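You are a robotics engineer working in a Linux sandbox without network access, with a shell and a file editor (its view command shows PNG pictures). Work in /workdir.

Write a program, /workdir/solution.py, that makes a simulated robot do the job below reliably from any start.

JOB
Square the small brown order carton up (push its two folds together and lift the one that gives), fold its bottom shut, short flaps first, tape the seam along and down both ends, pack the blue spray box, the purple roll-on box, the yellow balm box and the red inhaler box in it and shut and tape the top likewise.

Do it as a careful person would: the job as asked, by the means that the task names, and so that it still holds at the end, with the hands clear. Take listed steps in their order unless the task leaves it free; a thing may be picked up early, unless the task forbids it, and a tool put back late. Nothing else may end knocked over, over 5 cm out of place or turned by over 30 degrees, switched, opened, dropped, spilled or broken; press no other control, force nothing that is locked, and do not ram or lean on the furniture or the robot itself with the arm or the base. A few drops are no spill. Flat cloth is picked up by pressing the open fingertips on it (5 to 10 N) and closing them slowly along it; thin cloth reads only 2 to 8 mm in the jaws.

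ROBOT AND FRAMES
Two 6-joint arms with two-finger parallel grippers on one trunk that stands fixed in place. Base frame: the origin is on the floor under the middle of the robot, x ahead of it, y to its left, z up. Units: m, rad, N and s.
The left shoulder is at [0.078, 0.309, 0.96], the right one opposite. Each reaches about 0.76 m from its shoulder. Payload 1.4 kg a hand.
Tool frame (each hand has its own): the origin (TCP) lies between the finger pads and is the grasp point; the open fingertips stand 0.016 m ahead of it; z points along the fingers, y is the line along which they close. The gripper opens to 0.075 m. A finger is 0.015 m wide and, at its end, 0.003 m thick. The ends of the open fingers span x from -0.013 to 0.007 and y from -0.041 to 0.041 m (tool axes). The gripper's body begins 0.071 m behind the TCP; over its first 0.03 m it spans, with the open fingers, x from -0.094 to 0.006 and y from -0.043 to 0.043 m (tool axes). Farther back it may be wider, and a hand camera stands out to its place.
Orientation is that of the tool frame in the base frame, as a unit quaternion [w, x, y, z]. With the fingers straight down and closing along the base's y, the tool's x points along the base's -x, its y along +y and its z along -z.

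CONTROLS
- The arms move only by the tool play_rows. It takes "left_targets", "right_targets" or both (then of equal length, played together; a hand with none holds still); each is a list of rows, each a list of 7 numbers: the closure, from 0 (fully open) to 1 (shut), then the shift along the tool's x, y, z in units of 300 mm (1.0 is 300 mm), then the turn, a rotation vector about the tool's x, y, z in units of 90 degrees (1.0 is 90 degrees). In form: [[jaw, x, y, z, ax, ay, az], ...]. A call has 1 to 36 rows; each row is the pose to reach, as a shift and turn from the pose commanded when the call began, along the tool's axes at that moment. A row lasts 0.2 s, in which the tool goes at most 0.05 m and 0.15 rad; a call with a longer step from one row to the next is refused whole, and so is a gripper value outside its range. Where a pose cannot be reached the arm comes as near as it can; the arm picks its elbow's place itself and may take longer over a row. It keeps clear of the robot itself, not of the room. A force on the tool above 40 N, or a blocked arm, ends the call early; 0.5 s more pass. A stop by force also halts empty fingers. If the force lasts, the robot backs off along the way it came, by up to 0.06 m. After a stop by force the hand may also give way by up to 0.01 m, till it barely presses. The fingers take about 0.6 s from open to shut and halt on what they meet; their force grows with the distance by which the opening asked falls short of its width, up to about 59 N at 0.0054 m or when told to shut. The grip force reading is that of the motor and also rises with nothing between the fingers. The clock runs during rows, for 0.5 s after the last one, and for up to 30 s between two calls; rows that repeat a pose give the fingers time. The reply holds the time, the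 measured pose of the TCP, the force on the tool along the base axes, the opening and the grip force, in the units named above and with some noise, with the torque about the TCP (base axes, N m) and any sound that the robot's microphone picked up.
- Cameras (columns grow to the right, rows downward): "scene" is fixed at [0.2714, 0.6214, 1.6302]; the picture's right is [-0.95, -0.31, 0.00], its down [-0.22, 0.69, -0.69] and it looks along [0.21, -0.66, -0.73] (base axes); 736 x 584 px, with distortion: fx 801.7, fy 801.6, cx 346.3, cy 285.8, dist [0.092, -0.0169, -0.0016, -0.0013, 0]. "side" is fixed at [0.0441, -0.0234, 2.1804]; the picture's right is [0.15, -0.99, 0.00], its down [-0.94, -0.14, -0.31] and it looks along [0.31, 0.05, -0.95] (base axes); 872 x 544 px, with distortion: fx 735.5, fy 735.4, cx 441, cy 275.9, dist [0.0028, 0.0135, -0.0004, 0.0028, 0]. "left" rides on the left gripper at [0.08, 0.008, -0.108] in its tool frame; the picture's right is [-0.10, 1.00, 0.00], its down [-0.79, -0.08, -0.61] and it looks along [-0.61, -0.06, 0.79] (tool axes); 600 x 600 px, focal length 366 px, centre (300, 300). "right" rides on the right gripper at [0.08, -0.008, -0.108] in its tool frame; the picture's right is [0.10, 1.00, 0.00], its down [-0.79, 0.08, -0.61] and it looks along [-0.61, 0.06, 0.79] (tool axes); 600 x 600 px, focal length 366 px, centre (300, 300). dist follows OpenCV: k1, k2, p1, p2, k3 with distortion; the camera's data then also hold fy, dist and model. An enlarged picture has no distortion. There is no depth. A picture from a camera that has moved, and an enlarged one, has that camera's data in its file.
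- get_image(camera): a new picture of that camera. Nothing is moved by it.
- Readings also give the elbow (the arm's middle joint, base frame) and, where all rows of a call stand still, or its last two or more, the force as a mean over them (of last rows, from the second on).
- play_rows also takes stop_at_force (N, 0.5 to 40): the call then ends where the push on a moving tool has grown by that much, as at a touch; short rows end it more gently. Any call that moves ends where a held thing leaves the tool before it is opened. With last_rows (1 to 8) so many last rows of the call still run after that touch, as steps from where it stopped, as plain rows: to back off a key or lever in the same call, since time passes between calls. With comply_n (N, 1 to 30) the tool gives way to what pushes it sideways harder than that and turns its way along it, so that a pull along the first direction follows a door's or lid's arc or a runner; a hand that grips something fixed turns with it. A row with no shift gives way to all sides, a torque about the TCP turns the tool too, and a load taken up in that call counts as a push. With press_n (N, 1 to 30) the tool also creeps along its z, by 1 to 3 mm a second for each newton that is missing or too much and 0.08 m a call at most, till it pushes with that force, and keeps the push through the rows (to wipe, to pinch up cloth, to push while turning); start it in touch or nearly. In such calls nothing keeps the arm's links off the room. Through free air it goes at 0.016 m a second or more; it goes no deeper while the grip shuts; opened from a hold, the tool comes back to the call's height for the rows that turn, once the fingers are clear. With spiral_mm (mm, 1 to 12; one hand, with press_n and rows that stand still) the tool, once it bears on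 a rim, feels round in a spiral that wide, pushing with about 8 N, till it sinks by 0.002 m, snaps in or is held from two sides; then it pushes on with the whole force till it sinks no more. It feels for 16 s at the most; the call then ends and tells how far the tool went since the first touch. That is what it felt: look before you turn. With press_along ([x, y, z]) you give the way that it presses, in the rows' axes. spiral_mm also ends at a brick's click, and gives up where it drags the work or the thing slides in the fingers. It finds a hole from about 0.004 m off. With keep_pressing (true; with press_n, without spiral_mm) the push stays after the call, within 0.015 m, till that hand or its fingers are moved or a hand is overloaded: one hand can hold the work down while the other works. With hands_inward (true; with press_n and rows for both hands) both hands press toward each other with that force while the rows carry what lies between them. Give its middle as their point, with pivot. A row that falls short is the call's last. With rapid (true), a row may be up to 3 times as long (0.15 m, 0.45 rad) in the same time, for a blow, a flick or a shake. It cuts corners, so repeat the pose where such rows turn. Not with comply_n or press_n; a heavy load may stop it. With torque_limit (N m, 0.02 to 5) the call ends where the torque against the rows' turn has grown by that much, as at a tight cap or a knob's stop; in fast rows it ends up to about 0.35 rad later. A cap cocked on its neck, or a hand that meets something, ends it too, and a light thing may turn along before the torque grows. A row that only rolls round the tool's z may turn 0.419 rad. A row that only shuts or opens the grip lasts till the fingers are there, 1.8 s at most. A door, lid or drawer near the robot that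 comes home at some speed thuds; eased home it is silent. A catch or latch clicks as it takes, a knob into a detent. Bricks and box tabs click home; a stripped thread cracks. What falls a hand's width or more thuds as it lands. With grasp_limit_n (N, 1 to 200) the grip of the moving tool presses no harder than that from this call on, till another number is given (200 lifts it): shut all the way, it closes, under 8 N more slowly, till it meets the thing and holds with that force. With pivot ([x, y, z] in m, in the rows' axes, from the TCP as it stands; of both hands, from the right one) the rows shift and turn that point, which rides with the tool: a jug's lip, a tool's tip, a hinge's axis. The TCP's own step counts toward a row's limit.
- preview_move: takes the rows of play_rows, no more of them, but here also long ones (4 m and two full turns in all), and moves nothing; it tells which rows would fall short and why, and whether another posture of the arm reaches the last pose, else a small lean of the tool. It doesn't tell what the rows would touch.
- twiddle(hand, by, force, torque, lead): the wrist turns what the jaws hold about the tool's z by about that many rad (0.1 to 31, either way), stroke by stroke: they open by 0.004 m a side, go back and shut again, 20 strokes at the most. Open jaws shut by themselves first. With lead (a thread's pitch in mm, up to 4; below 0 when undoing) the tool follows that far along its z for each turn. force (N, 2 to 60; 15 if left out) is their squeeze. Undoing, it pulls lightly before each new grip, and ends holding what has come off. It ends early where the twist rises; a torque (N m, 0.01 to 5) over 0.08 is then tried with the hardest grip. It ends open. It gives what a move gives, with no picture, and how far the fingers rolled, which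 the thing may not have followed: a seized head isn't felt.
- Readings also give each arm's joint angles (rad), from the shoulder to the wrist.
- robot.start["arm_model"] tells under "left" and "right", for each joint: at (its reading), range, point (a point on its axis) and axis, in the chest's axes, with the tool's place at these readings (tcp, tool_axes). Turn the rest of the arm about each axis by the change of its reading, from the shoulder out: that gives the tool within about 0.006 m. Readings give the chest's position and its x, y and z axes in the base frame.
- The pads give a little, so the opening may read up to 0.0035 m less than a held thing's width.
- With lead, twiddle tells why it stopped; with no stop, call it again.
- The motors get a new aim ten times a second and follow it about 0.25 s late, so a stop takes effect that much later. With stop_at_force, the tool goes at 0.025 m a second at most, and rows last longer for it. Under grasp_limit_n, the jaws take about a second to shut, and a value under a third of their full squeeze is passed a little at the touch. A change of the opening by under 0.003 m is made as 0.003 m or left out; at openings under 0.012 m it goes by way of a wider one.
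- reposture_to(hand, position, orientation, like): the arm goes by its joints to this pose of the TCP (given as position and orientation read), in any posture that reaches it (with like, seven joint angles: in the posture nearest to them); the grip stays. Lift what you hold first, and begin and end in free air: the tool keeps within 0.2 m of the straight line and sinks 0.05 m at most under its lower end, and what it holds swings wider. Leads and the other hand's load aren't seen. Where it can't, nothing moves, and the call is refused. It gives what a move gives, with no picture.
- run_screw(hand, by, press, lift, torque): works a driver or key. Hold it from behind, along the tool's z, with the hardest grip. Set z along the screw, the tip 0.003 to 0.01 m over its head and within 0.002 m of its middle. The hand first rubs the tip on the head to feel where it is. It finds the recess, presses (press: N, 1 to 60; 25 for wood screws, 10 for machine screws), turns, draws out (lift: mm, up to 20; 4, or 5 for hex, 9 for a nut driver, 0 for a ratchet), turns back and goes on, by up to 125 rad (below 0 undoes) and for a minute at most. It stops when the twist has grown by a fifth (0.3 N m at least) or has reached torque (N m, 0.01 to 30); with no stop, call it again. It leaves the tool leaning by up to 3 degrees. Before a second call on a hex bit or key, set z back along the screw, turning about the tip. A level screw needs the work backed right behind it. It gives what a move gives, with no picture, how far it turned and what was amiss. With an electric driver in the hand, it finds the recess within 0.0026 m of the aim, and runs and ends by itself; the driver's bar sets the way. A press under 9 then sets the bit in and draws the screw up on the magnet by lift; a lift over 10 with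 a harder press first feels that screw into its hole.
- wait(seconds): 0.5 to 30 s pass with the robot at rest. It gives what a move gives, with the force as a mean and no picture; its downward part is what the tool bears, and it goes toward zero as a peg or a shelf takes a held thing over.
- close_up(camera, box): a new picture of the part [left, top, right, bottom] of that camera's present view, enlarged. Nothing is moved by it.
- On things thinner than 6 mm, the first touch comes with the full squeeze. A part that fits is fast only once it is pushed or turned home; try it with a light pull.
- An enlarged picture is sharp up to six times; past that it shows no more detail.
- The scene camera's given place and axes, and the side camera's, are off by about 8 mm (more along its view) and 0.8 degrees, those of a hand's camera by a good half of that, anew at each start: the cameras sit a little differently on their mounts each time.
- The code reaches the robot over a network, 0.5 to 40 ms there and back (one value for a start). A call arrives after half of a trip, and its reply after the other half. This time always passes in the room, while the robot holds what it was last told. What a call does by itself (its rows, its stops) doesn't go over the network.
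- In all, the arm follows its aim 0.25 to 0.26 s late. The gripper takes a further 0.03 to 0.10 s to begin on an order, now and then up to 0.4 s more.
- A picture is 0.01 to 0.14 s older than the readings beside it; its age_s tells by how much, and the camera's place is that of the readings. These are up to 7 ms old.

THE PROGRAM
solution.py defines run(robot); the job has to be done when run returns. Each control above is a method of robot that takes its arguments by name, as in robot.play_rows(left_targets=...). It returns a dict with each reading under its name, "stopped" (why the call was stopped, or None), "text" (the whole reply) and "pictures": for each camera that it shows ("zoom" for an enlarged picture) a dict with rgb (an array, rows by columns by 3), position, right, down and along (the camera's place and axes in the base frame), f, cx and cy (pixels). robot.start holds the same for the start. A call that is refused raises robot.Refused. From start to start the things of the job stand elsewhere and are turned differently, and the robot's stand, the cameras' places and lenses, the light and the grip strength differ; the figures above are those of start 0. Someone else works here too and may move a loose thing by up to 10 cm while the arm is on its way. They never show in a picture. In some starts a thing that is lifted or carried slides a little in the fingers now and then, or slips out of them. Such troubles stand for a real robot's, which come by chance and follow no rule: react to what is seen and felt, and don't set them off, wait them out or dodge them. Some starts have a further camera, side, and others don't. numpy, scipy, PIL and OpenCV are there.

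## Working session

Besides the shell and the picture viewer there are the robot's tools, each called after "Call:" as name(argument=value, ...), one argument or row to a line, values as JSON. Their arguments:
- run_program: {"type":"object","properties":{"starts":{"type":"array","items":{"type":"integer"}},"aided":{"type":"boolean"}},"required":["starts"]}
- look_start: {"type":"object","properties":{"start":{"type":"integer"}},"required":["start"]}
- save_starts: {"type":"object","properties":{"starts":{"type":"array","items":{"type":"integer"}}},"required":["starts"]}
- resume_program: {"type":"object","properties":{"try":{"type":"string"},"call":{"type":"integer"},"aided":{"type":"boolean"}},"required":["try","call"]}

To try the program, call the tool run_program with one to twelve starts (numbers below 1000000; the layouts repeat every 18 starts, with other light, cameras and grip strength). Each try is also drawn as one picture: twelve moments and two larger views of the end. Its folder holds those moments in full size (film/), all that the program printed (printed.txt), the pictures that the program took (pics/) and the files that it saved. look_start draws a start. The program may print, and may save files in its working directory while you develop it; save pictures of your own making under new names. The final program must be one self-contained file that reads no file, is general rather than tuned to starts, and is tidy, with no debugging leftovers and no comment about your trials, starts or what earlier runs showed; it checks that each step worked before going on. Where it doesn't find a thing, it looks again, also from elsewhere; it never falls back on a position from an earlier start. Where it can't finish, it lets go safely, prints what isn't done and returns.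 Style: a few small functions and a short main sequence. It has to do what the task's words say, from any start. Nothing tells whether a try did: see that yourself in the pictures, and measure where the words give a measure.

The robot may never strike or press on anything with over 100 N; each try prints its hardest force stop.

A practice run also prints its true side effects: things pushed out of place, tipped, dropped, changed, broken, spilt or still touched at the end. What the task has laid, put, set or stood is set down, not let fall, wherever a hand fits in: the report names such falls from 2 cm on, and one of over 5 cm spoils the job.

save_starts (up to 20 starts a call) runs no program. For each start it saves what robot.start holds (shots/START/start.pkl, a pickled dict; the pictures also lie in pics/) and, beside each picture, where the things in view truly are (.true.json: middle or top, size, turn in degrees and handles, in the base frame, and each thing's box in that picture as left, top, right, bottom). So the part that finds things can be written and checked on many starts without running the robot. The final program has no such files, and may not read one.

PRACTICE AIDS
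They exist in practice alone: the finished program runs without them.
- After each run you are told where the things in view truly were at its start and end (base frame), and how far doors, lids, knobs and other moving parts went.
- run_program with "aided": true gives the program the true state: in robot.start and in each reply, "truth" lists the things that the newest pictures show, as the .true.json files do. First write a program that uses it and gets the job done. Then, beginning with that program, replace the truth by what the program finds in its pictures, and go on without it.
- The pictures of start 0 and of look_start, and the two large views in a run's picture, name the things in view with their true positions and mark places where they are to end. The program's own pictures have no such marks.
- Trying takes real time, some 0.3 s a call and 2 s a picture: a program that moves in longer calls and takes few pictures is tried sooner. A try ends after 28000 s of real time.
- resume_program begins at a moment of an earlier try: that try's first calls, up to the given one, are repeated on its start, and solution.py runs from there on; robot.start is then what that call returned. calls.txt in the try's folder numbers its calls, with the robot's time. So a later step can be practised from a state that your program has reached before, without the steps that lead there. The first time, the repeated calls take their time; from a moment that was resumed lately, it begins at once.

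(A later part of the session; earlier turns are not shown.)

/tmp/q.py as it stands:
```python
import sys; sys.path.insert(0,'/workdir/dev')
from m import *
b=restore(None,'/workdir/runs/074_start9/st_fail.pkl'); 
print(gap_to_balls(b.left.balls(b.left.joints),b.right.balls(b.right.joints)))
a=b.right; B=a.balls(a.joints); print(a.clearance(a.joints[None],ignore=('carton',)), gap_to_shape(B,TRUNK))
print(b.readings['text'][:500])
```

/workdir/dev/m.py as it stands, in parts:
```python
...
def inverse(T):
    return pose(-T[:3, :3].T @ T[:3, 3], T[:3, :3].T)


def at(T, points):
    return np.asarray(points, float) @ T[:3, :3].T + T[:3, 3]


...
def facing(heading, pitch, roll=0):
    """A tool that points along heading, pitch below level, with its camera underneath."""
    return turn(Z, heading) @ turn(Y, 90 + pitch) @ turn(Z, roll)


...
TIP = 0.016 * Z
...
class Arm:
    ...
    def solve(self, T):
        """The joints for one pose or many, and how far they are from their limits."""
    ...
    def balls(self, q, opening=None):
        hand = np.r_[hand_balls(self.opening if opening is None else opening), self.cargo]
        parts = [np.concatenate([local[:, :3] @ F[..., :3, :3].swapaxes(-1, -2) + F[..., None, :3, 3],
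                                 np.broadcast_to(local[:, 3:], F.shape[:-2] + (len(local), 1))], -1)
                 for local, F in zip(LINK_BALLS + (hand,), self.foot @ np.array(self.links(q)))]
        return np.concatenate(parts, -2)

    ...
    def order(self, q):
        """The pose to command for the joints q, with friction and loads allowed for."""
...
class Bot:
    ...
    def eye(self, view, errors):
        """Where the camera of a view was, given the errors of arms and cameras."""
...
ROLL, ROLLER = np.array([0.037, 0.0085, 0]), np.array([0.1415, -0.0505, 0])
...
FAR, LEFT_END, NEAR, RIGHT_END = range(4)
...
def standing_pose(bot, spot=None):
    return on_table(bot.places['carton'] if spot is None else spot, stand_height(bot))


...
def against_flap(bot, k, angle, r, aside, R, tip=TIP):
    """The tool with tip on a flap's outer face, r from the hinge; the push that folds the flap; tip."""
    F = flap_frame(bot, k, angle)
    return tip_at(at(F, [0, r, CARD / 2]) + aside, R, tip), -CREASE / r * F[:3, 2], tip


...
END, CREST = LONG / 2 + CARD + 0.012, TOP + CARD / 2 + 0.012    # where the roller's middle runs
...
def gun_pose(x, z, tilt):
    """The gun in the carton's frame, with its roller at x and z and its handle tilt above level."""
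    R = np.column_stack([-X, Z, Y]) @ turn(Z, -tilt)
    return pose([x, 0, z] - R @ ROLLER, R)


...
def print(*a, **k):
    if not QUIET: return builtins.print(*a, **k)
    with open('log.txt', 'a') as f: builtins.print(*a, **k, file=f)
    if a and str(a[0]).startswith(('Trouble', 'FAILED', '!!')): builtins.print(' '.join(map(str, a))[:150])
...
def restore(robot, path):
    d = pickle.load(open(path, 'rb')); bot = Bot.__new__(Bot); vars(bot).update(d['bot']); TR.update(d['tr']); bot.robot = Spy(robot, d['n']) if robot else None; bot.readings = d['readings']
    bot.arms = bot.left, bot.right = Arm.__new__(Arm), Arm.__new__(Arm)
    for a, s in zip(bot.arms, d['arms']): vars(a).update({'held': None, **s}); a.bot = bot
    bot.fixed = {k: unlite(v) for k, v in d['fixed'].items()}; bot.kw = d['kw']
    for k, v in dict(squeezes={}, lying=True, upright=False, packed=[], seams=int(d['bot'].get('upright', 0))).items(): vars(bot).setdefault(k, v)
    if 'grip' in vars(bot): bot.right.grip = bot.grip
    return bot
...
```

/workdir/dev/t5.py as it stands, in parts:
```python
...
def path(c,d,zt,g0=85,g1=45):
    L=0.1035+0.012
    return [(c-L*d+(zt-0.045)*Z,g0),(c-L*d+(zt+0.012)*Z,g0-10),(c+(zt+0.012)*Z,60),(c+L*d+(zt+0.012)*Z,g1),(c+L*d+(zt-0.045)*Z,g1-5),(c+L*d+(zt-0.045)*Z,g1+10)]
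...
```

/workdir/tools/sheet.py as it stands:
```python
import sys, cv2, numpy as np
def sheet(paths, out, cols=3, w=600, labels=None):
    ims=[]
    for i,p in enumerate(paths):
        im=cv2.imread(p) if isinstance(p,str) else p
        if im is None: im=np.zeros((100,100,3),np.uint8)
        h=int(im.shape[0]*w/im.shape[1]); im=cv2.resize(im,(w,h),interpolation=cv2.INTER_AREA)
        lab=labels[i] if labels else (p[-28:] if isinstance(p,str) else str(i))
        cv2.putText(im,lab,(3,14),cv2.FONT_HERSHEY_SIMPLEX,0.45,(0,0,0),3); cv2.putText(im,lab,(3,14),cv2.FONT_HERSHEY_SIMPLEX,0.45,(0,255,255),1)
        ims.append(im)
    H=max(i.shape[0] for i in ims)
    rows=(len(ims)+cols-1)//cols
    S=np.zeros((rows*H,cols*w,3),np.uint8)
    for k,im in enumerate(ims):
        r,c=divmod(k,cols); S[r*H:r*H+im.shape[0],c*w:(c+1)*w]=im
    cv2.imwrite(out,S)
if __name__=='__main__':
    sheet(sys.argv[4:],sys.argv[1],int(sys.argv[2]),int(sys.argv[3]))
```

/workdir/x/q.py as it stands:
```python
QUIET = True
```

Call:
run_program(
  starts=[0,1,2,4,13,16],
  aided=true,
)

```text
start 0: the program ran to its end; ended at 1224 s after 815 calls; force stops 0; side effects: none; picture: runs/115_start0/film.png
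truly, at the start (base frame, m): small brown order carton middle [0.51, -0.21, 0.742], turned -100.0 degrees; blue spray box middle [0.511, 0.221, 0.781], turned 3.0 degrees; small brown order carton inside top [0.464, -0.201, 0.818], turned -100.0 degrees; purple roll-on box middle [0.575, 0.15, 0.781], turned -5.0 degrees; yellow balm box middle [0.497, 0.081, 0.781], turned 6.0 degrees; red inhaler box middle [0.504, -0.012, 0.757], turned 0.0 degrees; small brown order carton front bottom flap middle [0.42, -0.194, 0.742], turned to 0.0 degrees (shut 90.0, open 0.0); small brown order carton left bottom flap middle [0.428, -0.169, 0.748], turned to 0.0 degrees (shut 90.0, open 0.0); small brown order carton back bottom flap middle [0.393, -0.341, 0.751], turned to 0.0 degrees (shut 90.0, open 0.0); small brown order carton left wall middle [0.514, -0.185, 0.748], turned to 2.0 degrees (shut 90.0, open 0.0); small brown order carton back wall middle [0.483, -0.357, 0.751], turned to 178.0 degrees (shut 90.0, open 0.0); small brown order carton left top flap middle [0.601, -0.201, 0.748], turned to 0.0 degrees (shut 90.0, open 0.0); small brown order carton front top flap middle [0.6, -0.226, 0.742], turned to 0.0 degrees (shut 90.0, open 0.0); small brown order carton back top flap middle [0.573, -0.374, 0.751], turned to 0.0 degrees (shut 90.0, open 0.0)
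truly, at the end (base frame, m): small brown order carton middle [0.538, -0.111, 0.795], turned -48.0 degrees; blue spray box middle [0.535, -0.219, 0.788], turned 42.0 degrees; small brown order carton inside top [0.48, -0.162, 0.748], turned -48.0 degrees; purple roll-on box middle [0.444, -0.108, 0.788], turned 41.0 degrees; yellow balm box middle [0.719, -0.376, 0.781], turned 0.0 degrees; red inhaler box middle [0.717, -0.448, 0.781], turned 180.0 degrees; red tape gun middle [0.48, -0.458, 0.769], turned 49.0 degrees; small brown order carton back top flap middle [0.426, -0.217, 0.886], turned to 0.5 degrees (shut 90.0, open 0.0)
truly, parts that move: small brown order carton front bottom flap turns from 90 (shut) to 0 (open) degrees: 0 at the start, -1.2 to 90.3 on the way, 90 at the end; small brown order carton left bottom flap turns from 90 (shut) to 0 (open) degrees: 0 at the start, 0 to 112.1 on the way, 89.7 at the end; small brown order carton back bottom flap turns from 90 (shut) to 0 (open) degrees: 0 at the start, -1.2 to 90.3 on the way, 90 at the end; small brown order carton left wall turns from 90 (shut) to 0 (open) degrees: 2 at the start, 2 to 135 on the way, 88.1 at the end; small brown order carton back wall turns from 90 (shut) to 0 (open) degrees: 178 at the start, 45 to 178 on the way, 91.9 at the end; small brown order carton left top flap turns from 90 (shut) to 0 (open) degrees: 0 at the start, 0 to 0 on the way, 0 at the end; small brown order carton front top flap turns from 90 (shut) to 0 (open) degrees: 0 at the start, -2 to 3.7 on the way, 0.2 at the end; small brown order carton back top flap turns from 90 (shut) to 0 (open) degrees: 0 at the start, -1 to 3.2 on the way, 0.5 at the end
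!! call 766 pack_boxes:2495 bring_box_near:2441
Trouble: there is no way to bring the yellow box near
!! call 791 pack_boxes:2495 bring_box_near:2441
Trouble: there is no way to bring the yellow box near
!! call 815 pack_boxes:2495 bring_box_near:2441
Trouble: there is no way to bring the yellow box near
FAILED at call 815 run:2653 Trouble('gave up')

start 1: the program ran to its end; ended at 1669 s after 1152 calls; force stops 0; side effects: none; picture: runs/115_start1/film.png
truly, at the start (base frame, m): blue spray box middle [0.573, 0.119, 0.757], turned 171.0 degrees; small brown order carton inside top [0.47, -0.229, 0.818], turned -89.0 degrees; purple roll-on box middle [0.415, 0.093, 0.757], turned 15.0 degrees; yellow balm box middle [0.475, 0.029, 0.781], turned 0.0 degrees; red inhaler box middle [0.439, -0.051, 0.757], turned 4.0 degrees; small brown order carton left bottom flap middle [0.429, -0.204, 0.748], turned to 0.0 degrees (shut 90.0, open 0.0); small brown order carton front bottom flap middle [0.426, -0.23, 0.742], turned to 0.0 degrees (shut 90.0, open 0.0); small brown order carton back bottom flap middle [0.429, -0.38, 0.751], turned to 0.0 degrees (shut 90.0, open 0.0); small brown order carton left wall middle [0.517, -0.203, 0.748], turned to 2.0 degrees (shut 90.0, open 0.0); small brown order carton right bottom flap middle [0.433, -0.405, 0.744], turned to -0.0 degrees (shut 90.0, open 0.0); small brown order carton back wall middle [0.52, -0.378, 0.751], turned to 178.0 degrees (shut 90.0, open 0.0); small brown order carton right wall middle [0.521, -0.403, 0.744], turned to 2.0 degrees (shut 90.0, open 0.0); small brown order carton left top flap middle [0.604, -0.201, 0.748], turned to 0.0 degrees (shut 90.0, open 0.0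); small brown order carton front top flap middle [0.608, -0.226, 0.742], turned to 0.0 degrees (shut 90.0, open 0.0); small brown order carton back top flap middle [0.611, -0.376, 0.751], turned to 0.0 degrees (shut 90.0, open 0.0); small brown order carton right top flap middle [0.608, -0.401, 0.744], turned to -0.0 degrees (shut 90.0, open 0.0)
truly, at the end (base frame, m): small brown order carton middle [0.487, -0.123, 0.795], turned -49.0 degrees
truly, parts that move: small brown order carton left bottom flap turns from 90 (shut) to 0 (open) degrees: 0 at the start, 0 to 89.7 on the way, 89.7 at the end; small brown order carton front bottom flap turns from 90 (shut) to 0 (open) degrees: 0 at the start, 0 to 90 on the way, 90 at the end; small brown order carton back bottom flap turns from 90 (shut) to 0 (open) degrees: 0 at the start, 0 to 90 on the way, 90 at the end; small brown order carton left wall turns from 90 (shut) to 0 (open) degrees: 2 at the start, 2 to 87.9 on the way, 87.9 at the end; small brown order carton right bottom flap turns from 90 (shut) to 0 (open) degrees: -0 at the start, -0 to 89.7 on the way, 89.7 at the end; small brown order carton back wall turns from 90 (shut) to 0 (open) degrees: 178 at the start, 92.1 to 178 on the way, 92.1 at the end; small brown order carton right wall turns from 90 (shut) to 0 (open) degrees: 2 at the start, 2 to 87.9 on the way, 87.9 at the end; small brown order carton left top flap turns from 90 (shut) to 0 (open) degrees: 0 at the start, -0.2 to 100.3 on the way, 90 at the end
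!! call 989 test:2791 shut_and_tape:2367 lay_tape:2318 press:400 send:490 take:500
Trouble: a move ended early: out of reach

start 2: the program ran to its end; ended at 1837 s after 1301 calls; force stops 0; side effects: order pack is still touched; picture: runs/115_start2/film.png
truly, at the start (base frame, m): small brown order carton middle [0.425, -0.182, 0.742], turned -71.0 degrees; blue spray box middle [0.386, 0.195, 0.757], turned 170.0 degrees; small brown order carton inside top [0.38, -0.197, 0.818], turned -71.0 degrees; purple roll-on box middle [0.464, -0.002, 0.757], turned -177.0 degrees; yellow balm box middle [0.469, 0.087, 0.757], turned -176.0 degrees; red inhaler box middle [0.302, 0.03, 0.757], turned 37.0 degrees; small brown order carton left bottom flap middle [0.334, -0.186, 0.748], turned to 0.0 degrees (shut 90.0, open 0.0); small brown order carton front bottom flap middle [0.338, -0.211, 0.742], turned to 0.0 degrees (shut 90.0, open 0.0); small brown order carton left wall middle [0.417, -0.158, 0.748], turned to 2.0 degrees (shut 90.0, open 0.0); small brown order carton left top flap middle [0.499, -0.13, 0.748], turned to 0.0 degrees (shut 90.0, open 0.0); small brown order carton front top flap middle [0.511, -0.152, 0.742], turned to 0.0 degrees (shut 90.0, open 0.0); small brown order carton back bottom flap middle [0.387, -0.353, 0.751], turned to 0.0 degrees (shut 90.0, open 0.0); carton leaflet middle [0.644, 0.065, 0.873], turned -90.0 degrees; small brown order carton back wall middle [0.473, -0.323, 0.751], turned to 178.0 degrees (shut 90.0, open 0.0); small brown order carton right bottom flap middle [0.399, -0.376, 0.744], turned to -0.0 degrees (shut 90.0, open 0.0); small brown order carton right wall middle [0.481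, -0.347, 0.744], turned to 2.0 degrees (shut 90.0, open 0.0)
truly, at the end (base frame, m): small brown order carton middle [0.463, -0.114, 0.795], turned -50.0 degrees; blue spray box middle [0.461, -0.226, 0.788], turned 42.0 degrees; small brown order carton inside top [0.403, -0.163, 0.748], turned -50.0 degrees; purple roll-on box middle [0.423, -0.178, 0.764], turned -138.0 degrees; yellow balm box middle [0.364, -0.108, 0.788], turned -141.0 degrees; red inhaler box middle [0.422, -0.184, 0.823], turned 39.0 degrees; small brown order carton back top flap middle [0.349, -0.217, 0.886], turned to 0.0 degrees (shut 90.0, open 0.0); small brown order carton back wall middle [0.349, -0.217, 0.795], turned to 92.6 degrees (shut 90.0, open 0.0); small brown order carton right top flap middle [0.471, -0.244, 0.882], turned to -1.0 degrees (shut 90.0, open 0.0); small brown order carton right wall middle [0.471, -0.243, 0.795], turned to 87.4 degrees (shut 90.0, open 0.0); small brown order carton front top flap middle [0.463, -0.113, 0.886], turned to -1.5 degrees (shut 90.0, open 0.0); small brown order carton left top flap middle [0.34, -0.087, 0.882], turned to -0.0 degrees (shut 90.0, open 0.0); small brown order carton front bottom flap middle [0.433, -0.138, 0.742], turned to 90.0 degrees (shut 90.0, open 0.0); small brown order carton left wall middle [0.34, -0.087, 0.795], turned to 87.4 degrees (shut 90.0, open 0.0); small brown order carton left bottom flap middle [0.366, -0.115, 0.745], turned to 89.7 degrees (shut 90.0, open 0.0); red tape gun middle [0.382, -0.54, 0.769], turned 36.0 degrees
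truly, parts that move: small brown order carton left bottom flap turns from 90 (shut) to 0 (open) degrees: 0 at the start, 0 to 114.9 on the way, 89.7 at the end; small brown order carton front bottom flap turns from 90 (shut) to 0 (open) degrees: 0 at the start, -1.2 to 90.3 on the way, 90 at the end; small brown order carton left wall turns from 90 (shut) to 0 (open) degrees: 2 at the start, 2 to 135 on the way, 87.4 at the end; small brown order carton left top flap turns from 90 (shut) to 0 (open) degrees: 0 at the start, 0 to 0 on the way, -0 at the end; small brown order carton front top flap turns from 90 (shut) to 0 (open) degrees: 0 at the start, -3.4 to 7.4 on the way, -1.5 at the end; small brown order carton back bottom flap turns from 90 (shut) to 0 (open) degrees: 0 at the start, -2 to 90.3 on the way, 90 at the end; small brown order carton back wall turns from 90 (shut) to 0 (open) degrees: 178 at the start, 45 to 178 on the way, 92.6 at the end; small brown order carton right bottom flap turns from 90 (shut) to 0 (open) degrees: -0 at the start, -0 to 99.3 on the way, 89.6 at the end
!! call 86 store_boxes:1626 tumble:1434
Trouble: the red box cannot be stood up where it is
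!! call 649 shut_and_tape:2367 lay_tape:2318 press:400 send:490 take:500
Trouble: a move ended early: out of reach
!! call 758 shut_and_tape:2367 lay_tape:2318 press:400 send:490 take:500
Trouble: a move ended early: out of reach
!! call 1187 pack_boxes:2497 lower_box:2464
Trouble: the red box does not go down into the carton
!! call 1244 pack_boxes:2497 lower_box:2464
Trouble: the red box does not go down into the carton
!! call 1300 pack_boxes:2497 lower_box:2464
Trouble: the red box does not go down into the carton
FAILED at call 1300 run:2653 Trouble('gave up')

start 4: the program ran to its end; ended at 1777 s after 1208 calls; force stops 0; side effects: none; picture: runs/115_start4/film.png
truly, at the start (base frame, m): small brown order carton middle [0.51, -0.115, 0.742], turned -90.0 degrees; blue spray box middle [0.475, 0.265, 0.781], turned 0.0 degrees; small brown order carton inside top [0.463, -0.115, 0.818], turned -90.0 degrees; purple roll-on box middle [0.479, 0.197, 0.781], turned 0.0 degrees; yellow balm box middle [0.541, 0.129, 0.757], turned 0.0 degrees; red inhaler box middle [0.479, 0.061, 0.781], turned 0.0 degrees; small brown order carton left bottom flap middle [0.423, -0.09, 0.748], turned to 0.0 degrees (shut 90.0, open 0.0); small brown order carton front bottom flap middle [0.419, -0.115, 0.742], turned to 0.0 degrees (shut 90.0, open 0.0); small brown order carton back bottom flap middle [0.419, -0.265, 0.751], turned to 0.0 degrees (shut 90.0, open 0.0); small brown order carton left wall middle [0.51, -0.09, 0.748], turned to 2.0 degrees (shut 90.0, open 0.0); small brown order carton back wall middle [0.51, -0.265, 0.751], turned to 178.0 degrees (shut 90.0, open 0.0); small brown order carton left top flap middle [0.597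, -0.09, 0.748], turned to 0.0 degrees (shut 90.0, open 0.0); small brown order carton front top flap middle [0.601, -0.115, 0.742], turned to 0.0 degrees (shut 90.0, open 0.0)
truly, at the end (base frame, m): small brown order carton middle [0.451, -0.082, 0.795], turned -65.0 degrees; blue spray box middle [0.379, -0.094, 0.788], turned 22.0 degrees; purple roll-on box middle [0.42, -0.187, 0.788], turned 24.0 degrees; yellow balm box middle [0.397, -0.149, 0.817], turned 5.0 degrees; red tape gun middle [0.453, -0.541, 0.769], turned 36.0 degrees
truly, parts that move: small brown order carton left bottom flap turns from 90 (shut) to 0 (open) degrees: 0 at the start, 0 to 105.3 on the way, 89.7 at the end; small brown order carton front bottom flap turns from 90 (shut) to 0 (open) degrees: 0 at the start, -0.1 to 90.3 on the way, 90 at the end; small brown order carton back bottom flap turns from 90 (shut) to 0 (open) degrees: 0 at the start, -1.9 to 90.3 on the way, 90 at the end; small brown order carton left wall turns from 90 (shut) to 0 (open) degrees: 2 at the start, 2 to 135 on the way, 89.9 at the end; small brown order carton back wall turns from 90 (shut) to 0 (open) degrees: 178 at the start, 45 to 178 on the way, 90.1 at the end; small brown order carton left top flap turns from 90 (shut) to 0 (open) degrees: 0 at the start, 0 to 99.2 on the way, 57.2 at the end; small brown order carton front top flap turns from 90 (shut) to 0 (open) degrees: 0 at the start, -7.8 to 2.8 on the way, -1.3 at the end; small brown order carton back top flap turns from 90 (shut) to 0 (open) degrees: 0 at the start, -1.3 to 5.1 on the way, -1.2 at the end
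!! call 558 shut_and_tape:2367 lay_tape:2317 roll:2278 send:490 take:500
Trouble: a move ended early: out of reach
!! call 1058 pack_boxes:2488
Trouble: not all boxes are in the carton
!! call 1130 test:2791 shut_and_tape:2365 fold_flaps:2146 press_far_flap:2097 roll_long_flap:2066 approach:1879 track_carton:1870
Trouble: the carton is not as it should be
!! call 1170 take_stock:2533 find_carton:1864
Trouble: the carton is not clearly seen
!! call 1208 take_stock:2533 find_carton:1864
Trouble: the carton is not clearly seen
FAILED at call 1208 run:2653 Trouble('gave up')

start 13: the program ran to its end; ended at 1649 s after 1142 calls; force stops 0; side effects: order carton back top is still touched; order carton front top is still touched; order gun is still touched; picture: runs/115_start13/film.png
truly, at the start (base frame, m): small brown order carton middle [0.476, -0.276, 0.742], turned -102.0 degrees; blue spray box middle [0.47, 0.125, 0.781], turned -7.0 degrees; small brown order carton inside top [0.43, -0.266, 0.818], turned -102.0 degrees; purple roll-on box middle [0.536, 0.041, 0.757], turned 177.0 degrees; yellow balm box middle [0.475, -0.021, 0.781], turned 0.0 degrees; red inhaler box middle [0.509, -0.097, 0.757], turned -5.0 degrees; small brown order carton left bottom flap middle [0.395, -0.234, 0.748], turned to 0.0 degrees (shut 90.0, open 0.0); small brown order carton front bottom flap middle [0.386, -0.257, 0.742], turned to 0.0 degrees (shut 90.0, open 0.0); small brown order carton left wall middle [0.481, -0.251, 0.748], turned to 2.0 degrees (shut 90.0, open 0.0); small brown order carton back bottom flap middle [0.356, -0.404, 0.751], turned to 0.0 degrees (shut 90.0, open 0.0); small brown order carton right bottom flap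 middle [0.354, -0.43, 0.744], turned to -0.0 degrees (shut 90.0, open 0.0); small brown order carton back wall middle [0.445, -0.423, 0.751], turned to 178.0 degrees (shut 90.0, open 0.0); small brown order carton right wall middle [0.44, -0.448, 0.744], turned to 2.0 degrees (shut 90.0, open 0.0); small brown order carton left top flap middle [0.566, -0.269, 0.748], turned to 0.0 degrees (shut 90.0, open 0.0); small brown order carton front top flap middle [0.565, -0.295, 0.742], turned to 0.0 degrees (shut 90.0, open 0.0); small brown order carton back top flap middle [0.535, -0.441, 0.751], turned to 0.0 degrees (shut 90.0, open 0.0)
truly, at the end (base frame, m): small brown order carton middle [0.469, -0.113, 0.795], turned -45.0 degrees; yellow balm box middle [0.411, -0.16, 0.787], turned 47.0 degrees; small brown order carton left top flap middle [0.373, -0.124, 0.844], turned to 90.0 degrees (shut 90.0, open 0.0); small brown order carton left wall middle [0.345, -0.098, 0.795], turned to 87.4 degrees (shut 90.0, open 0.0); small brown order carton front top flap middle [0.442, -0.14, 0.848], turned to 90.3 degrees (shut 90.0, open 0.0); small brown order carton back top flap middle [0.392, -0.199, 0.848], turned to 90.3 degrees (shut 90.0, open 0.0); red tape gun middle [0.436, -0.192, 1.01], turned -52.0 degrees; small brown order carton back wall middle [0.365, -0.226, 0.795], turned to 92.6 degrees (shut 90.0, open 0.0); small brown order carton right top flap middle [0.461, -0.216, 0.844], turned to 90.0 degrees (shut 90.0, open 0.0); small brown order carton right wall middle [0.489, -0.242, 0.795], turned to 87.4 degrees (shut 90.0, open 0.0); carton leaflet middle [0.743, -0.035, 0.873], turned -92.0 degrees
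truly, parts that move: small brown order carton left bottom flap turns from 90 (shut) to 0 (open) degrees: 0 at the start, 0 to 101.8 on the way, 89.7 at the end; small brown order carton front bottom flap turns from 90 (shut) to 0 (open) degrees: 0 at the start, -2.2 to 90.2 on the way, 90 at the end; small brown order carton left wall turns from 90 (shut) to 0 (open) degrees: 2 at the start, 2 to 135 on the way, 87.4 at the end; small brown order carton back bottom flap turns from 90 (shut) to 0 (open) degrees: 0 at the start, -2.2 to 90.3 on the way, 90 at the end; small brown order carton right bottom flap turns from 90 (shut) to 0 (open) degrees: -0 at the start, -0 to 96.4 on the way, 89.7 at the end; small brown order carton back wall turns from 90 (shut) to 0 (open) degrees: 178 at the start, 45 to 178 on the way, 92.6 at the end; small brown order carton right wall turns from 90 (shut) to 0 (open) degrees: 2 at the start, 2 to 135 on the way, 87.4 at the end; small brown order carton left top flap turns from 90 (shut) to 0 (open) degrees: 0 at the start, -0.7 to 103 on the way, 90 at the end
!! call 941 test:2791 shut_and_tape:2367 lay_tape:2318 press:400 send:490 take:500
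Trouble: a move ended early: out of reach
!! call 1040 test:2791 shut_and_tape:2367 lay_tape:2318 press:400 send:490 take:500
Trouble: a move ended early: out of reach
!! call 1139 test:2791 shut_and_tape:2367 lay_tape:2318 press:400 send:490 take:500
Trouble: a move ended early: out of reach
FAILED at call 1139 run:2653 Trouble('gave up')

start 16: the program ran to its end; ended at 1902 s after 1306 calls; force stops 0; side effects: none; picture: runs/115_start16/film.png
truly, at the start (base frame, m): small brown order carton middle [0.402, -0.193, 0.742], turned -59.0 degrees; blue spray box middle [0.403, 0.229, 0.757], turned 178.0 degrees; small brown order carton inside top [0.362, -0.217, 0.818], turned -59.0 degrees; purple roll-on box middle [0.448, 0.133, 0.781], turned 2.0 degrees; yellow balm box middle [0.383, 0.072, 0.781], turned 5.0 degrees; red inhaler box middle [0.389, -0.009, 0.781], turned -2.0 degrees; small brown order carton left bottom flap middle [0.314, -0.216, 0.748], turned to 0.0 degrees (shut 90.0, open 0.0); small brown order carton front bottom flap middle [0.324, -0.24, 0.742], turned to 0.0 degrees (shut 90.0, open 0.0); small brown order carton left wall middle [0.389, -0.172, 0.748], turned to 2.0 degrees (shut 90.0, open 0.0); small brown order carton back bottom flap middle [0.4, -0.369, 0.751], turned to 0.0 degrees (shut 90.0, open 0.0); small brown order carton left top flap middle [0.465, -0.127, 0.748], turned to 0.0 degrees (shut 90.0, open 0.0); small brown order carton back wall middle [0.479, -0.322, 0.751], turned to 178.0 degrees (shut 90.0, open 0.0); small brown order carton front top flap middle [0.481, -0.147, 0.742], turned to 0.0 degrees (shut 90.0, open 0.0); small brown order carton right bottom flap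 middle [0.416, -0.388, 0.744], turned to -0.0 degrees (shut 90.0, open 0.0); small brown order carton back top flap middle [0.557, -0.276, 0.751], turned to 0.0 degrees (shut 90.0, open 0.0); brown gift tray middle [0.55, 0.45, 0.755], turned -90.0 degrees
truly, at the end (base frame, m): small brown order carton middle [0.47, -0.112, 0.795], turned -48.0 degrees; red tape gun middle [0.499, -0.573, 0.769], turned 11.0 degrees
truly, parts that move: small brown order carton left bottom flap turns from 90 (shut) to 0 (open) degrees: 0 at the start, 0 to 105.7 on the way, 89.7 at the end; small brown order carton front bottom flap turns from 90 (shut) to 0 (open) degrees: 0 at the start, -0.6 to 90.3 on the way, 90 at the end; small brown order carton left wall turns from 90 (shut) to 0 (open) degrees: 2 at the start, 2 to 135 on the way, 89.2 at the end; small brown order carton back bottom flap turns from 90 (shut) to 0 (open) degrees: 0 at the start, -2.5 to 90.3 on the way, 90 at the end; small brown order carton left top flap turns from 90 (shut) to 0 (open) degrees: 0 at the start, 0 to 100.3 on the way, 90 at the end; small brown order carton back wall turns from 90 (shut) to 0 (open) degrees: 178 at the start, 45 to 178 on the way, 90.8 at the end; small brown order carton front top flap turns from 90 (shut) to 0 (open) degrees: 0 at the start, -3.6 to 90.3 on the way, 90.3 at the end; small brown order carton right bottom flap turns from 90 (shut) to 0 (open) degrees: -0 at the start, -0 to 97.1 on the way, 89.7 at the end
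!! call 565 shut_and_tape:2369 check_tape:2775 check_tape:2360
Trouble: the tape does not lie all along the seam and down both ends
!! call 1146 test:2791 shut_and_tape:2367 lay_tape:2318 press:400 send:490 take:500
Trouble: a move ended early: out of reach
```

```bash
cd /workdir; sed -n 2316,2319p dev/m.py; for s in 1 2 4 13 16; do grep -h "NOTE" runs/115_start$s/log.txt | grep -v "heard" | cut -c1-200 | sed "s/^/$s /"; done; grep -B3 -A2 "lay_tape:231" runs/115_start13/log.txt | cut -c1-150 | head -8
```

```text
    for x, tilt in ((-0.088, 80), (-0.05, 79), (-0.01, 78)):
        roll(bot, K, x, CREST, tilt, [1.5, 0, -10], Z)
    left.press(0 * Z)
    left.move_by(K[:3, :3] @ [0.03, 0, 0.03], step=0.01)
1    NOTE 916 ["left hand out of reach, approached as far as the arm can: row 1 (row 1: the arm can't take that pose from this posture; short by 0.0 m and 0.052 rad)"]
1    NOTE 988 ['left hand out of reach, approached as far as the arm can: row 3 (row 3: the arm would meet the other arm; short by 0.016 m and 0.052 rad)']
2    NOTE 648 ['left hand out of reach, approached as far as the arm can: row 3 (row 3: the arm would meet the other arm; short by 0.004 m and 0.017 rad)']
2    NOTE 756 ['left hand out of reach, approached as far as the arm can: row 3 (row 3: the arm would meet the other arm; short by 0.008 m and 0.017 rad)']
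4    NOTE 556 ['right hand out of reach, approached as far as the arm can: row 9 (row 9: the arm would meet the other arm; short by 0.005 m and 0.0 rad)']
13    NOTE 940 ['left hand out of reach, approached as far as the arm can: row 3 (row 3: the arm would meet the other arm; short by 0.006 m and 0.017 rad)']
13    NOTE 1039 ['left hand out of reach, approached as far as the arm can: row 2 (row 2: the arm would meet the other arm; short by 0.009 m and 0.035 rad)']
13    NOTE 1138 ['left hand out of reach, approached as far as the arm can: row 2 (row 2: the arm would meet the other arm; short by 0.012 m and 0.035 rad)']
16    NOTE 1145 ['left hand out of reach, approached as far as the arm can: row 3 (row 3: the arm would meet the other arm; short by 0.01 m and 0.035 rad)']
  919 carton [  0.427  -0.168 131.664] fold 93 [90. 95. 90. 93.] err [ 4.  0. -0.]  90 bbf90 btf90 fbf90 ftf90 lbf90 ltf90 lw88 rtf90 q 0.85 [85, 14, 
  923 gauge [ 2. -2. -2.] [-0.2 -1.   0.1]  roller true[-144.    6.   19.] own[-149.    2.   18.] g85
   NOTE 940 ['left hand out of reach, approached as far as the arm can: row 3 (row 3: the arm would meet the other arm; short by 0.006 m and 0.017 rad
!! call 941 test:2791 shut_and_tape:2367 lay_tape:2318 press:400 send:490 take:500
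Trouble: a move ended early: out of reach
   NOTE 943 ['heard: snap']
--
  1014 carton [  0.427  -0.167 130.87 ] fold 93 [89. 90. 90. 90.] err [ 4. -0. -0.]  90 btf90 ftf90 ltf90 lw87 rtf90 rw87 q 0.84 [111, 35, 106]
```

```bash
cd /workdir; cat > /tmp/t.py <<'EOF'
import sys; sys.path.insert(0,'/workdir/dev')
from q import *
import copy
def told(a,T,push):
    a.push=push; a.trim=np.zeros(6); q=a.solve(T)[0]; a.aim=q; a.lead=np.zeros(6); C=a.order(q)
    own=copy.copy(a); own.foot=np.eye(4); own.offsets=np.zeros(6); own.cargo=np.zeros((0,4))
    return own.balls(own.solve(C)[0], 0.04 if a.side<0 else 0.024)
def infl(b): return b+np.outer(np.arange(len(b))<16,[0,0,0,0.015])
def gap(L,R):
    L,R=infl(L),infl(R); d=np.linalg.norm(L[:,None,:3]-R[None,:,:3],axis=-1)-L[:,None,3]-R[None,:,3]; i=np.unravel_index(d.argmin(),d.shape); return '%.0f%s'%(d.min()*1000,list(map(int,i)))
for run,st in (('115_start13','c941'),('115_start2','c649'),('115_start4','c558'),('115_start16','c1146')):
  bot=restore(None,f'/workdir/runs/{run}/st_{st}.pkl'); L,R=bot.arms
  print(run,bot.places['carton'],bot.upright)
  for dh,x,tilt,fh,fp in ((0,-0.01,78,195,52),(-4,-0.01,78,195,52),(0,-0.025,78,195,52),(0,-0.025,82,195,52),(0,-0.01,78,195,45),(0,-0.01,78,185,52),(0,-0.01,78,205,52)):
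    K=standing_pose(bot,bot.places['carton']+[0,0,dh])
    F=K@against_flap(bot, NEAR, 90, 0.057, 0.066 * X, facing(fh, fp), TIP - 0.02 * Y)[0]
    r=told(R,K@gun_pose(x,CREST,tilt)@R.grip,(K[:3,:3]@[1.5,0,-10],at(inverse(R.grip),ROLLER)))
    print('  ',dh,x,tilt,fh,fp,[gap(told(L,F,(f*Z,TIP)),r) for f in (-12,0)])
EOF
python3 /tmp/t.py
```

```text
115_start13 [  0.427  -0.168 131.664] True
   0 -0.01 78 195 52 ['-6[13, 40]', '-22[13, 46]']
   -4 -0.01 78 195 52 ['-5[13, 40]', '-22[13, 46]']
   0 -0.025 78 195 52 ['8[13, 41]', '-7[13, 46]']
   0 -0.025 82 195 52 ['23[13, 41]', '11[13, 49]']
   0 -0.01 78 195 45 ['14[13, 41]', '2[13, 46]']
   0 -0.01 78 185 52 ['-5[13, 39]', '-18[13, 45]']
   0 -0.01 78 205 52 ['-9[13, 41]', '-25[13, 49]']
115_start2 [  0.422  -0.156 132.922] False
   0 -0.01 78 195 52 ['-9[13, 40]', '-15[13, 46]']
   -4 -0.01 78 195 52 ['-8[13, 40]', '-15[13, 46]']
   0 -0.025 78 195 52 ['4[13, 40]', '-1[13, 46]']
   0 -0.025 82 195 52 ['20[13, 40]', '17[13, 49]']
   0 -0.01 78 195 45 ['14[13, 41]', '7[13, 49]']
   0 -0.01 78 185 52 ['-8[13, 39]', '-13[13, 45]']
   0 -0.01 78 205 52 ['-12[13, 41]', '-19[13, 49]']
115_start4 [  0.426  -0.153 132.08 ] False
   0 -0.01 78 195 52 ['-0[13, 41]', '-5[13, 48]']
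   -4 -0.01 78 195 52 ['1[13, 41]', '-4[13, 47]']
   0 -0.025 78 195 52 ['14[13, 42]', '8[13, 48]']
   0 -0.025 82 195 52 ['28[13, 42]', '25[13, 49]']
   0 -0.01 78 195 45 ['23[13, 42]', '15[13, 48]']
   0 -0.01 78 185 52 ['3[13, 40]', '-1[13, 46]']
   0 -0.01 78 205 52 ['-6[13, 42]', '-13[13, 48]']
115_start16 [  0.41   -0.161 132.58 ] True
   0 -0.01 78 195 52 ['2[13, 40]', '-16[13, 45]']
   -4 -0.01 78 195 52 ['4[13, 40]', '-14[13, 45]']
   0 -0.025 78 195 52 ['15[13, 40]', '-1[13, 45]']
   0 -0.025 82 195 52 ['30[13, 41]', '17[13, 45]']
   0 -0.01 78 195 45 ['23[13, 41]', '9[13, 45]']
   0 -0.01 78 185 52 ['4[13, 39]', '-12[13, 45]']
   0 -0.01 78 205 52 ['-2[13, 41]', '-17[13, 45]']
```

```bash
cd /workdir; for s in 2 4; do sed -n '/== 8/,$p' runs/115_start$s/log.txt | grep -v "^Trouble\|gun at" | cut -c1-118 | sed 's/  */ /g; s/90 bbf.*//' | head -32; done; ls runs/115_start4/pics | tail -5;  sed -n '/^def pick_box/,/^def carry_box/p' src/p5_boxes.py
```

```text
== 8 turn it over: call 950 t=1390 real 52 cpu 9
 975 carry_box right yellow [ 0.31 -0.371 163.573] 20s
 992 carton [ 0.4 -0.135 130.765] fold 92 [-0. 0. -1. 0.] err [ 9. -2. -0.] 
== state c1007 call 1007 t=1464
 1030 carry_box right blue [ 0.31 -0.37 -16.593] 18s
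 1035 carton [ 0.399 -0.136 130.712] fold 92 [ 0. 0. -0. 0.] err [ 8. -2. -0.] 
 1050 carton [ 0.415 -0.169 130.862] fold 92 [ 1. -0. -0. -0.] err [ 24. -35. -0.] 
 1067 carton [ 0.415 -0.169 130.867] fold 92 [ 1. 0. -1. 0.] err [ 9. -2. -0.] 
== state c1079 call 1079 t=1556
 1104 carry_box right purple [ 0.31 -0.371 -16.053] 16s
 1121 carton [ 0.415 -0.169 130.867] fold 92 [ 0. 0. -0. -1.] err [ 9. -2. -0.] 
== state c1136 call 1136 t=1622
 1159 carry_box right red [ 0.311 -0.371 139.412] 16s
 1176 carton [ 0.415 -0.169 130.902] fold 92 [ 1. -0. -0. -1.] err [ 9. -2. -0.] 
!! call 1187 pack_boxes:2497 lower_box:2464
 1214 found carton [ 0.414 -0.168 129.629] fold 92 [-1. -0. 0. -1.] T [0.463, -0.114, 0.795] yaw -50.0 tilt 90 
 1235 carton [ 0.414 -0.167 129.606] fold 93 [-1. 0. -0. -1.] err [ 9. -2. -0.] 90 fbf90 lbf90 lw87 rbf90 rw87 q 
!! call 1244 pack_boxes:2497 lower_box:2464
 1271 found carton [ 0.414 -0.168 129.686] fold 92 [-1. -0. -0. -1.] T [0.463, -0.114, 0.795] yaw -50.0 tilt 90 
 1291 carton [ 0.414 -0.167 129.558] fold 93 [-1. -0. -0. -1.] err [ 8. -2. -0.] 90 fbf90 lbf90 lw87 rw87 q 0.90 [
!! call 1300 pack_boxes:2497 lower_box:2464
FAILED at call 1300 run:2653 Trouble('gave up')
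== state fail call 1300 t=1837
== 8 turn it over: call 771 t=1155 real 58 cpu 9
 794 carry_box right red [ 0.472 -0.359 16.756] 21s
 811 carton [ 0.435 -0.096 131.321] fold 90 [-1. 2. 0. -0.] err [3. 1. 0.] 
== state c824 call 824 t=1224
 849 carry_box right purple [ 0.415 -0.348 -8.704] 17s
 866 carton [ 0.439 -0.088 128.017] fold 90 [-1. 1. 0. -0.] err [3. 1. 0.] 
== state c881 call 881 t=1290
 886 carton [ 0.439 -0.088 127.898] fold 90 [-1. 1. -0. -0.] err [ 3. 1. -0.] 
 901 carton [ 0.437 -0.096 131.844] fold 90 [-0. 1. -1. -0.] err [ 3. 1. -0.] 
 924 carry_box right yellow [ 0.417 -0.35 172.372] 21s
 941 carton [ 0.437 -0.096 131.829] fold 90 [-0. 2. 0. -0.] err [ 3. 1. -0.] 
== state c954 call 954 t=1384
 977 carry_box right blue [ 0.431 -0.379 13.267] 18s
 982 carton [ 0.448 -0.085 130.44 ] fold 90 [-1. 2. -2. -0.] err [2. 1. 0.] 
 986 carton [ 0.448 -0.085 130.499] fold 90 [-2. 2. -2. -0.] err [3. 1. 0.] 
 1001 carton [ 0.439 -0.161 133.03 ] fold 90 [-0. -1. -8. -0.] err [2. 0. 0.] 
 1006 carton [ 0.439 -0.161 132.926] fold 90 [-0. -1. -2. -0.] err [ 2. 0. -0.] 
 1021 carton [ 0.439 -0.163 132.175] fold 90 [ 1. -1. -2. -0.] err [2. 0. 0.] 
 1038 carton [ 0.439 -0.163 132.108] fold 90 [ 1. 1. -1. 0.] err [2. 0. 0.] 
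== state c1052 call 1052 t=1496
!! call 1058 pack_boxes:2488
 1077 found carton [ 0.469 -0.199 135.838] fold 90 [-0. 1. -1. 0.] T [0.521, -0.144, 0.795] yaw -44.0 tilt 90 
== 9 pack the boxes: call 1083 t=1549 real 288 cpu 44
 1088 carton [ 0.469 -0.199 135.846] fold 90 [-1. 1. -2. -0.] err [ 2. -0. -0.] 
 1103 carton [ 0.434 -0.174 131.863] fold 90 [-0. 1. -1. -0.] err [ 2. 0. -0.] 
 1109 carton [ 0.434 -0.174 131.894] fold 90 [-0. 1. -1. -0.] err [ 2. 0. -0.] 
!! call 1130 test:2791 shut_and_tape:2365 fold_flaps:2146 press_far_flap:2097 roll_long_flap:2066 approach:1879 track_
!! call 1170 take_stock:2533 find_carton:1864
!! call 1208 take_stock:2533 find_carton:1864
FAILED at call 1208 run:2653 Trouble('gave up')
== state fail call 1208 t=1776
997_zoom.png
998_right.json
998_right.png
999_zoom.json
999_zoom.png
def pick_box(bot, arm, colour, grip, opening, lift):
    """Grips and lifts a standing box; false if it is not where it was."""
    start = bot.places[colour]
    hover(arm, on_table(start) @ grip, opening)
    track_box(bot, colour, arm)
    if bot.flat[colour] or not near_spot(bot.places[colour], start, 0.01, 6):
        return False
    bot.places[colour][2] = start[2] + wrap(bot.places[colour][2] - start[2], 180)
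    T = on_table(bot.places[colour]) @ grip
    arm.travel(arm.raised(T, 0.045), ignore=(colour,))
    arm.settle()
    arm.move(T, step=0.008)
    arm.settle(rounds=1)
    arm.set_jaws(0, grasp_limit_n=30)
    arm.opening = 0
    check(abs(arm.reading('opening') - 0.034) < 0.005, 'the %s box was not gripped' % colour)
    del bot.obstacles[colour]
    arm.held = colour
    arm.bear(grip, *BOX_LOAD)
    arm.move(arm.raised(T, 0.03), arm.raised(T, lift), step=0.015)
    return True


def gauge(arm, shape, colours, *arms):
    """Looks how a thing, whose shape is given in its own frame, sits in the fingers; gives the true grip."""
    bot, T = arm.bot, arm.place

    def placed(x):
        return T @ nudged(np.eye(4), x) @ inverse(arm.grip)

    views = [bot.look(other) for other in (arm, *arms)] + bot.look_fixed(at(T, arm.weight[1]), 0.22)
    fit = Fit(bot, lambda x: moved(shape, placed(x)), np.zeros(6), [0.008, 0.002, 0.005, 0.02, 0.1, 0.02], views, colours, 0.015,
              others_than(bot))
    check(fit.support > 40, 'what the %s hand holds is not clearly seen' % arm.name)
    return inverse(placed(fit.x)) @ T


def let_go(arm, opening):
    arm.weight, arm.cargo, arm.held = (0 * Z, TIP), arm.cargo[:0], None
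    arm.move()
    arm.set_jaws(opening)


def set_box_down(bot, arm, goal, opening):
    colour, T = arm.held, on_table(goal) @ arm.grip
    arm.travel(arm.raised(T, 0.1))
    arm.move(arm.raised(T, 0.03), shifted(T, 0.01 * Z), step=0.015)
    arm.settle()
    arm.move(shifted(T, -0.002 * Z), step=0.003)
    let_go(arm, opening)
    put_box(bot, colour, goal, False)
    arm.move(arm.raised(T, 0.04), arm.raised(T, 0.09), step=0.015)
    track_box(bot, colour, arm)


def carry_box(bot, arm, colour, goal, grip, opening):
```

```bash
cd /workdir; ls runs/115_start4/pics | grep -i "right.png" | sort -n | tr '\n' ' ' | cut -c1-900; echo; awk '$4=="get_image"||$4=="close_up"{n++; if($1>805 && $4=="get_image") printf "%s:%s ", $1, n}' runs/115_start4/calls.txt; echo; ls runs/115_start4/film | head -20
```

```text
000_right.png 032_right.png 035_right.png 037_right.png 040_right.png 042_right.png 045_right.png 047_right.png 050_right.png 068_right.png 071_right.png 077_right.png 094_right.png 099_right.png 121_right.png 154_right.png 176_right.png 209_right.png 230_right.png 259_right.png 279_right.png 311_right.png 332_right.png 337_right.png 353_right.png 358_right.png 372_right.png 407_right.png 437_right.png 464_right.png 541_right.png 560_right.png 565_right.png 581_right.png 621_right.png 632_right.png 659_right.png 699_right.png 716_right.png 765_right.png 771_right.png 775_right.png 781_right.png 801_right.png 827_right.png 845_right.png 850_right.png 863_right.png 866_right.png 881_right.png 901_right.png 906_right.png 919_right.png 922_right.png 959_right.png 978_right.png 983_right.png 995_right.png 998_right.png 1013_right.png 1032_right.png 1081_right.png 1094_right.png 1097_right.png

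809:217 812:220 827:223 847:226 852:229 864:232 867:235 884:238 899:241 904:244 922:247 927:250 939:253 942:256 957:259 975:262 980:265 984:268 999:271 1004:274 1019:277 1024:280 1036:283 1039:286 1054:289 1056:290 1058:291 1071:292 1074:293 1076:294 1077:295 1081:298 1083:299 1086:300 1101:303 1106:306 1107:307 1128:310 1144:313 1147:314 1149:315 1150:316 1154:317 1157:318 1159:319 1160:320 1164:321 1167:322 1169:323 1170:324 1182:325 1185:326 1187:327 1188:328 1192:329 1195:330 1197:331 1198:332 1202:333 1205:334 1207:335 1208:336 
00_0s.png
01_53s.png
02_119s.png
03_235s.png
04_364s.png
05_556s.png
06_809s.png
07_968s.png
08_1196s.png
09_1535s.png
10_1693s.png
11_1777s.png
```

```bash
cd /workdir; cat > tools/pic.py <<'EOF'
"""pic.py RUN cam n  -> last n pictures of that camera (by number), or pic.py RUN cam lo hi"""
import sys,glob,os
r,c=sys.argv[1:3]; f=sorted(glob.glob(f'/workdir/runs/{r}/pics/*_{c}.png'),key=lambda p:int(os.path.basename(p).split('_')[0]))
n=lambda p:int(os.path.basename(p).split('_')[0])
f=f[-int(sys.argv[3]):] if len(sys.argv)==4 else [p for p in f if int(sys.argv[3])<=n(p)<=int(sys.argv[4])]
print(' '.join(f))
EOF
python3 tools/sheet.py v/a.png 4 380 $(for n in 781 850 866 922 998 1013 1081 1094; do echo runs/115_start4/pics/${n}_right.png; done); cat runs/115_start4/pics/998_right.json | head -c 300
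```

```text
{"position": [0.3331, -0.1917, 1.1285], "right": [-0.766, 0.6373, -0.0849], "down": [0.363, 0.5375, 0.7611], "along": [0.5307, 0.5521, -0.643], "f": 365.7, "cx": 300.0, "cy": 300.0, "age_s": 0.02}
```

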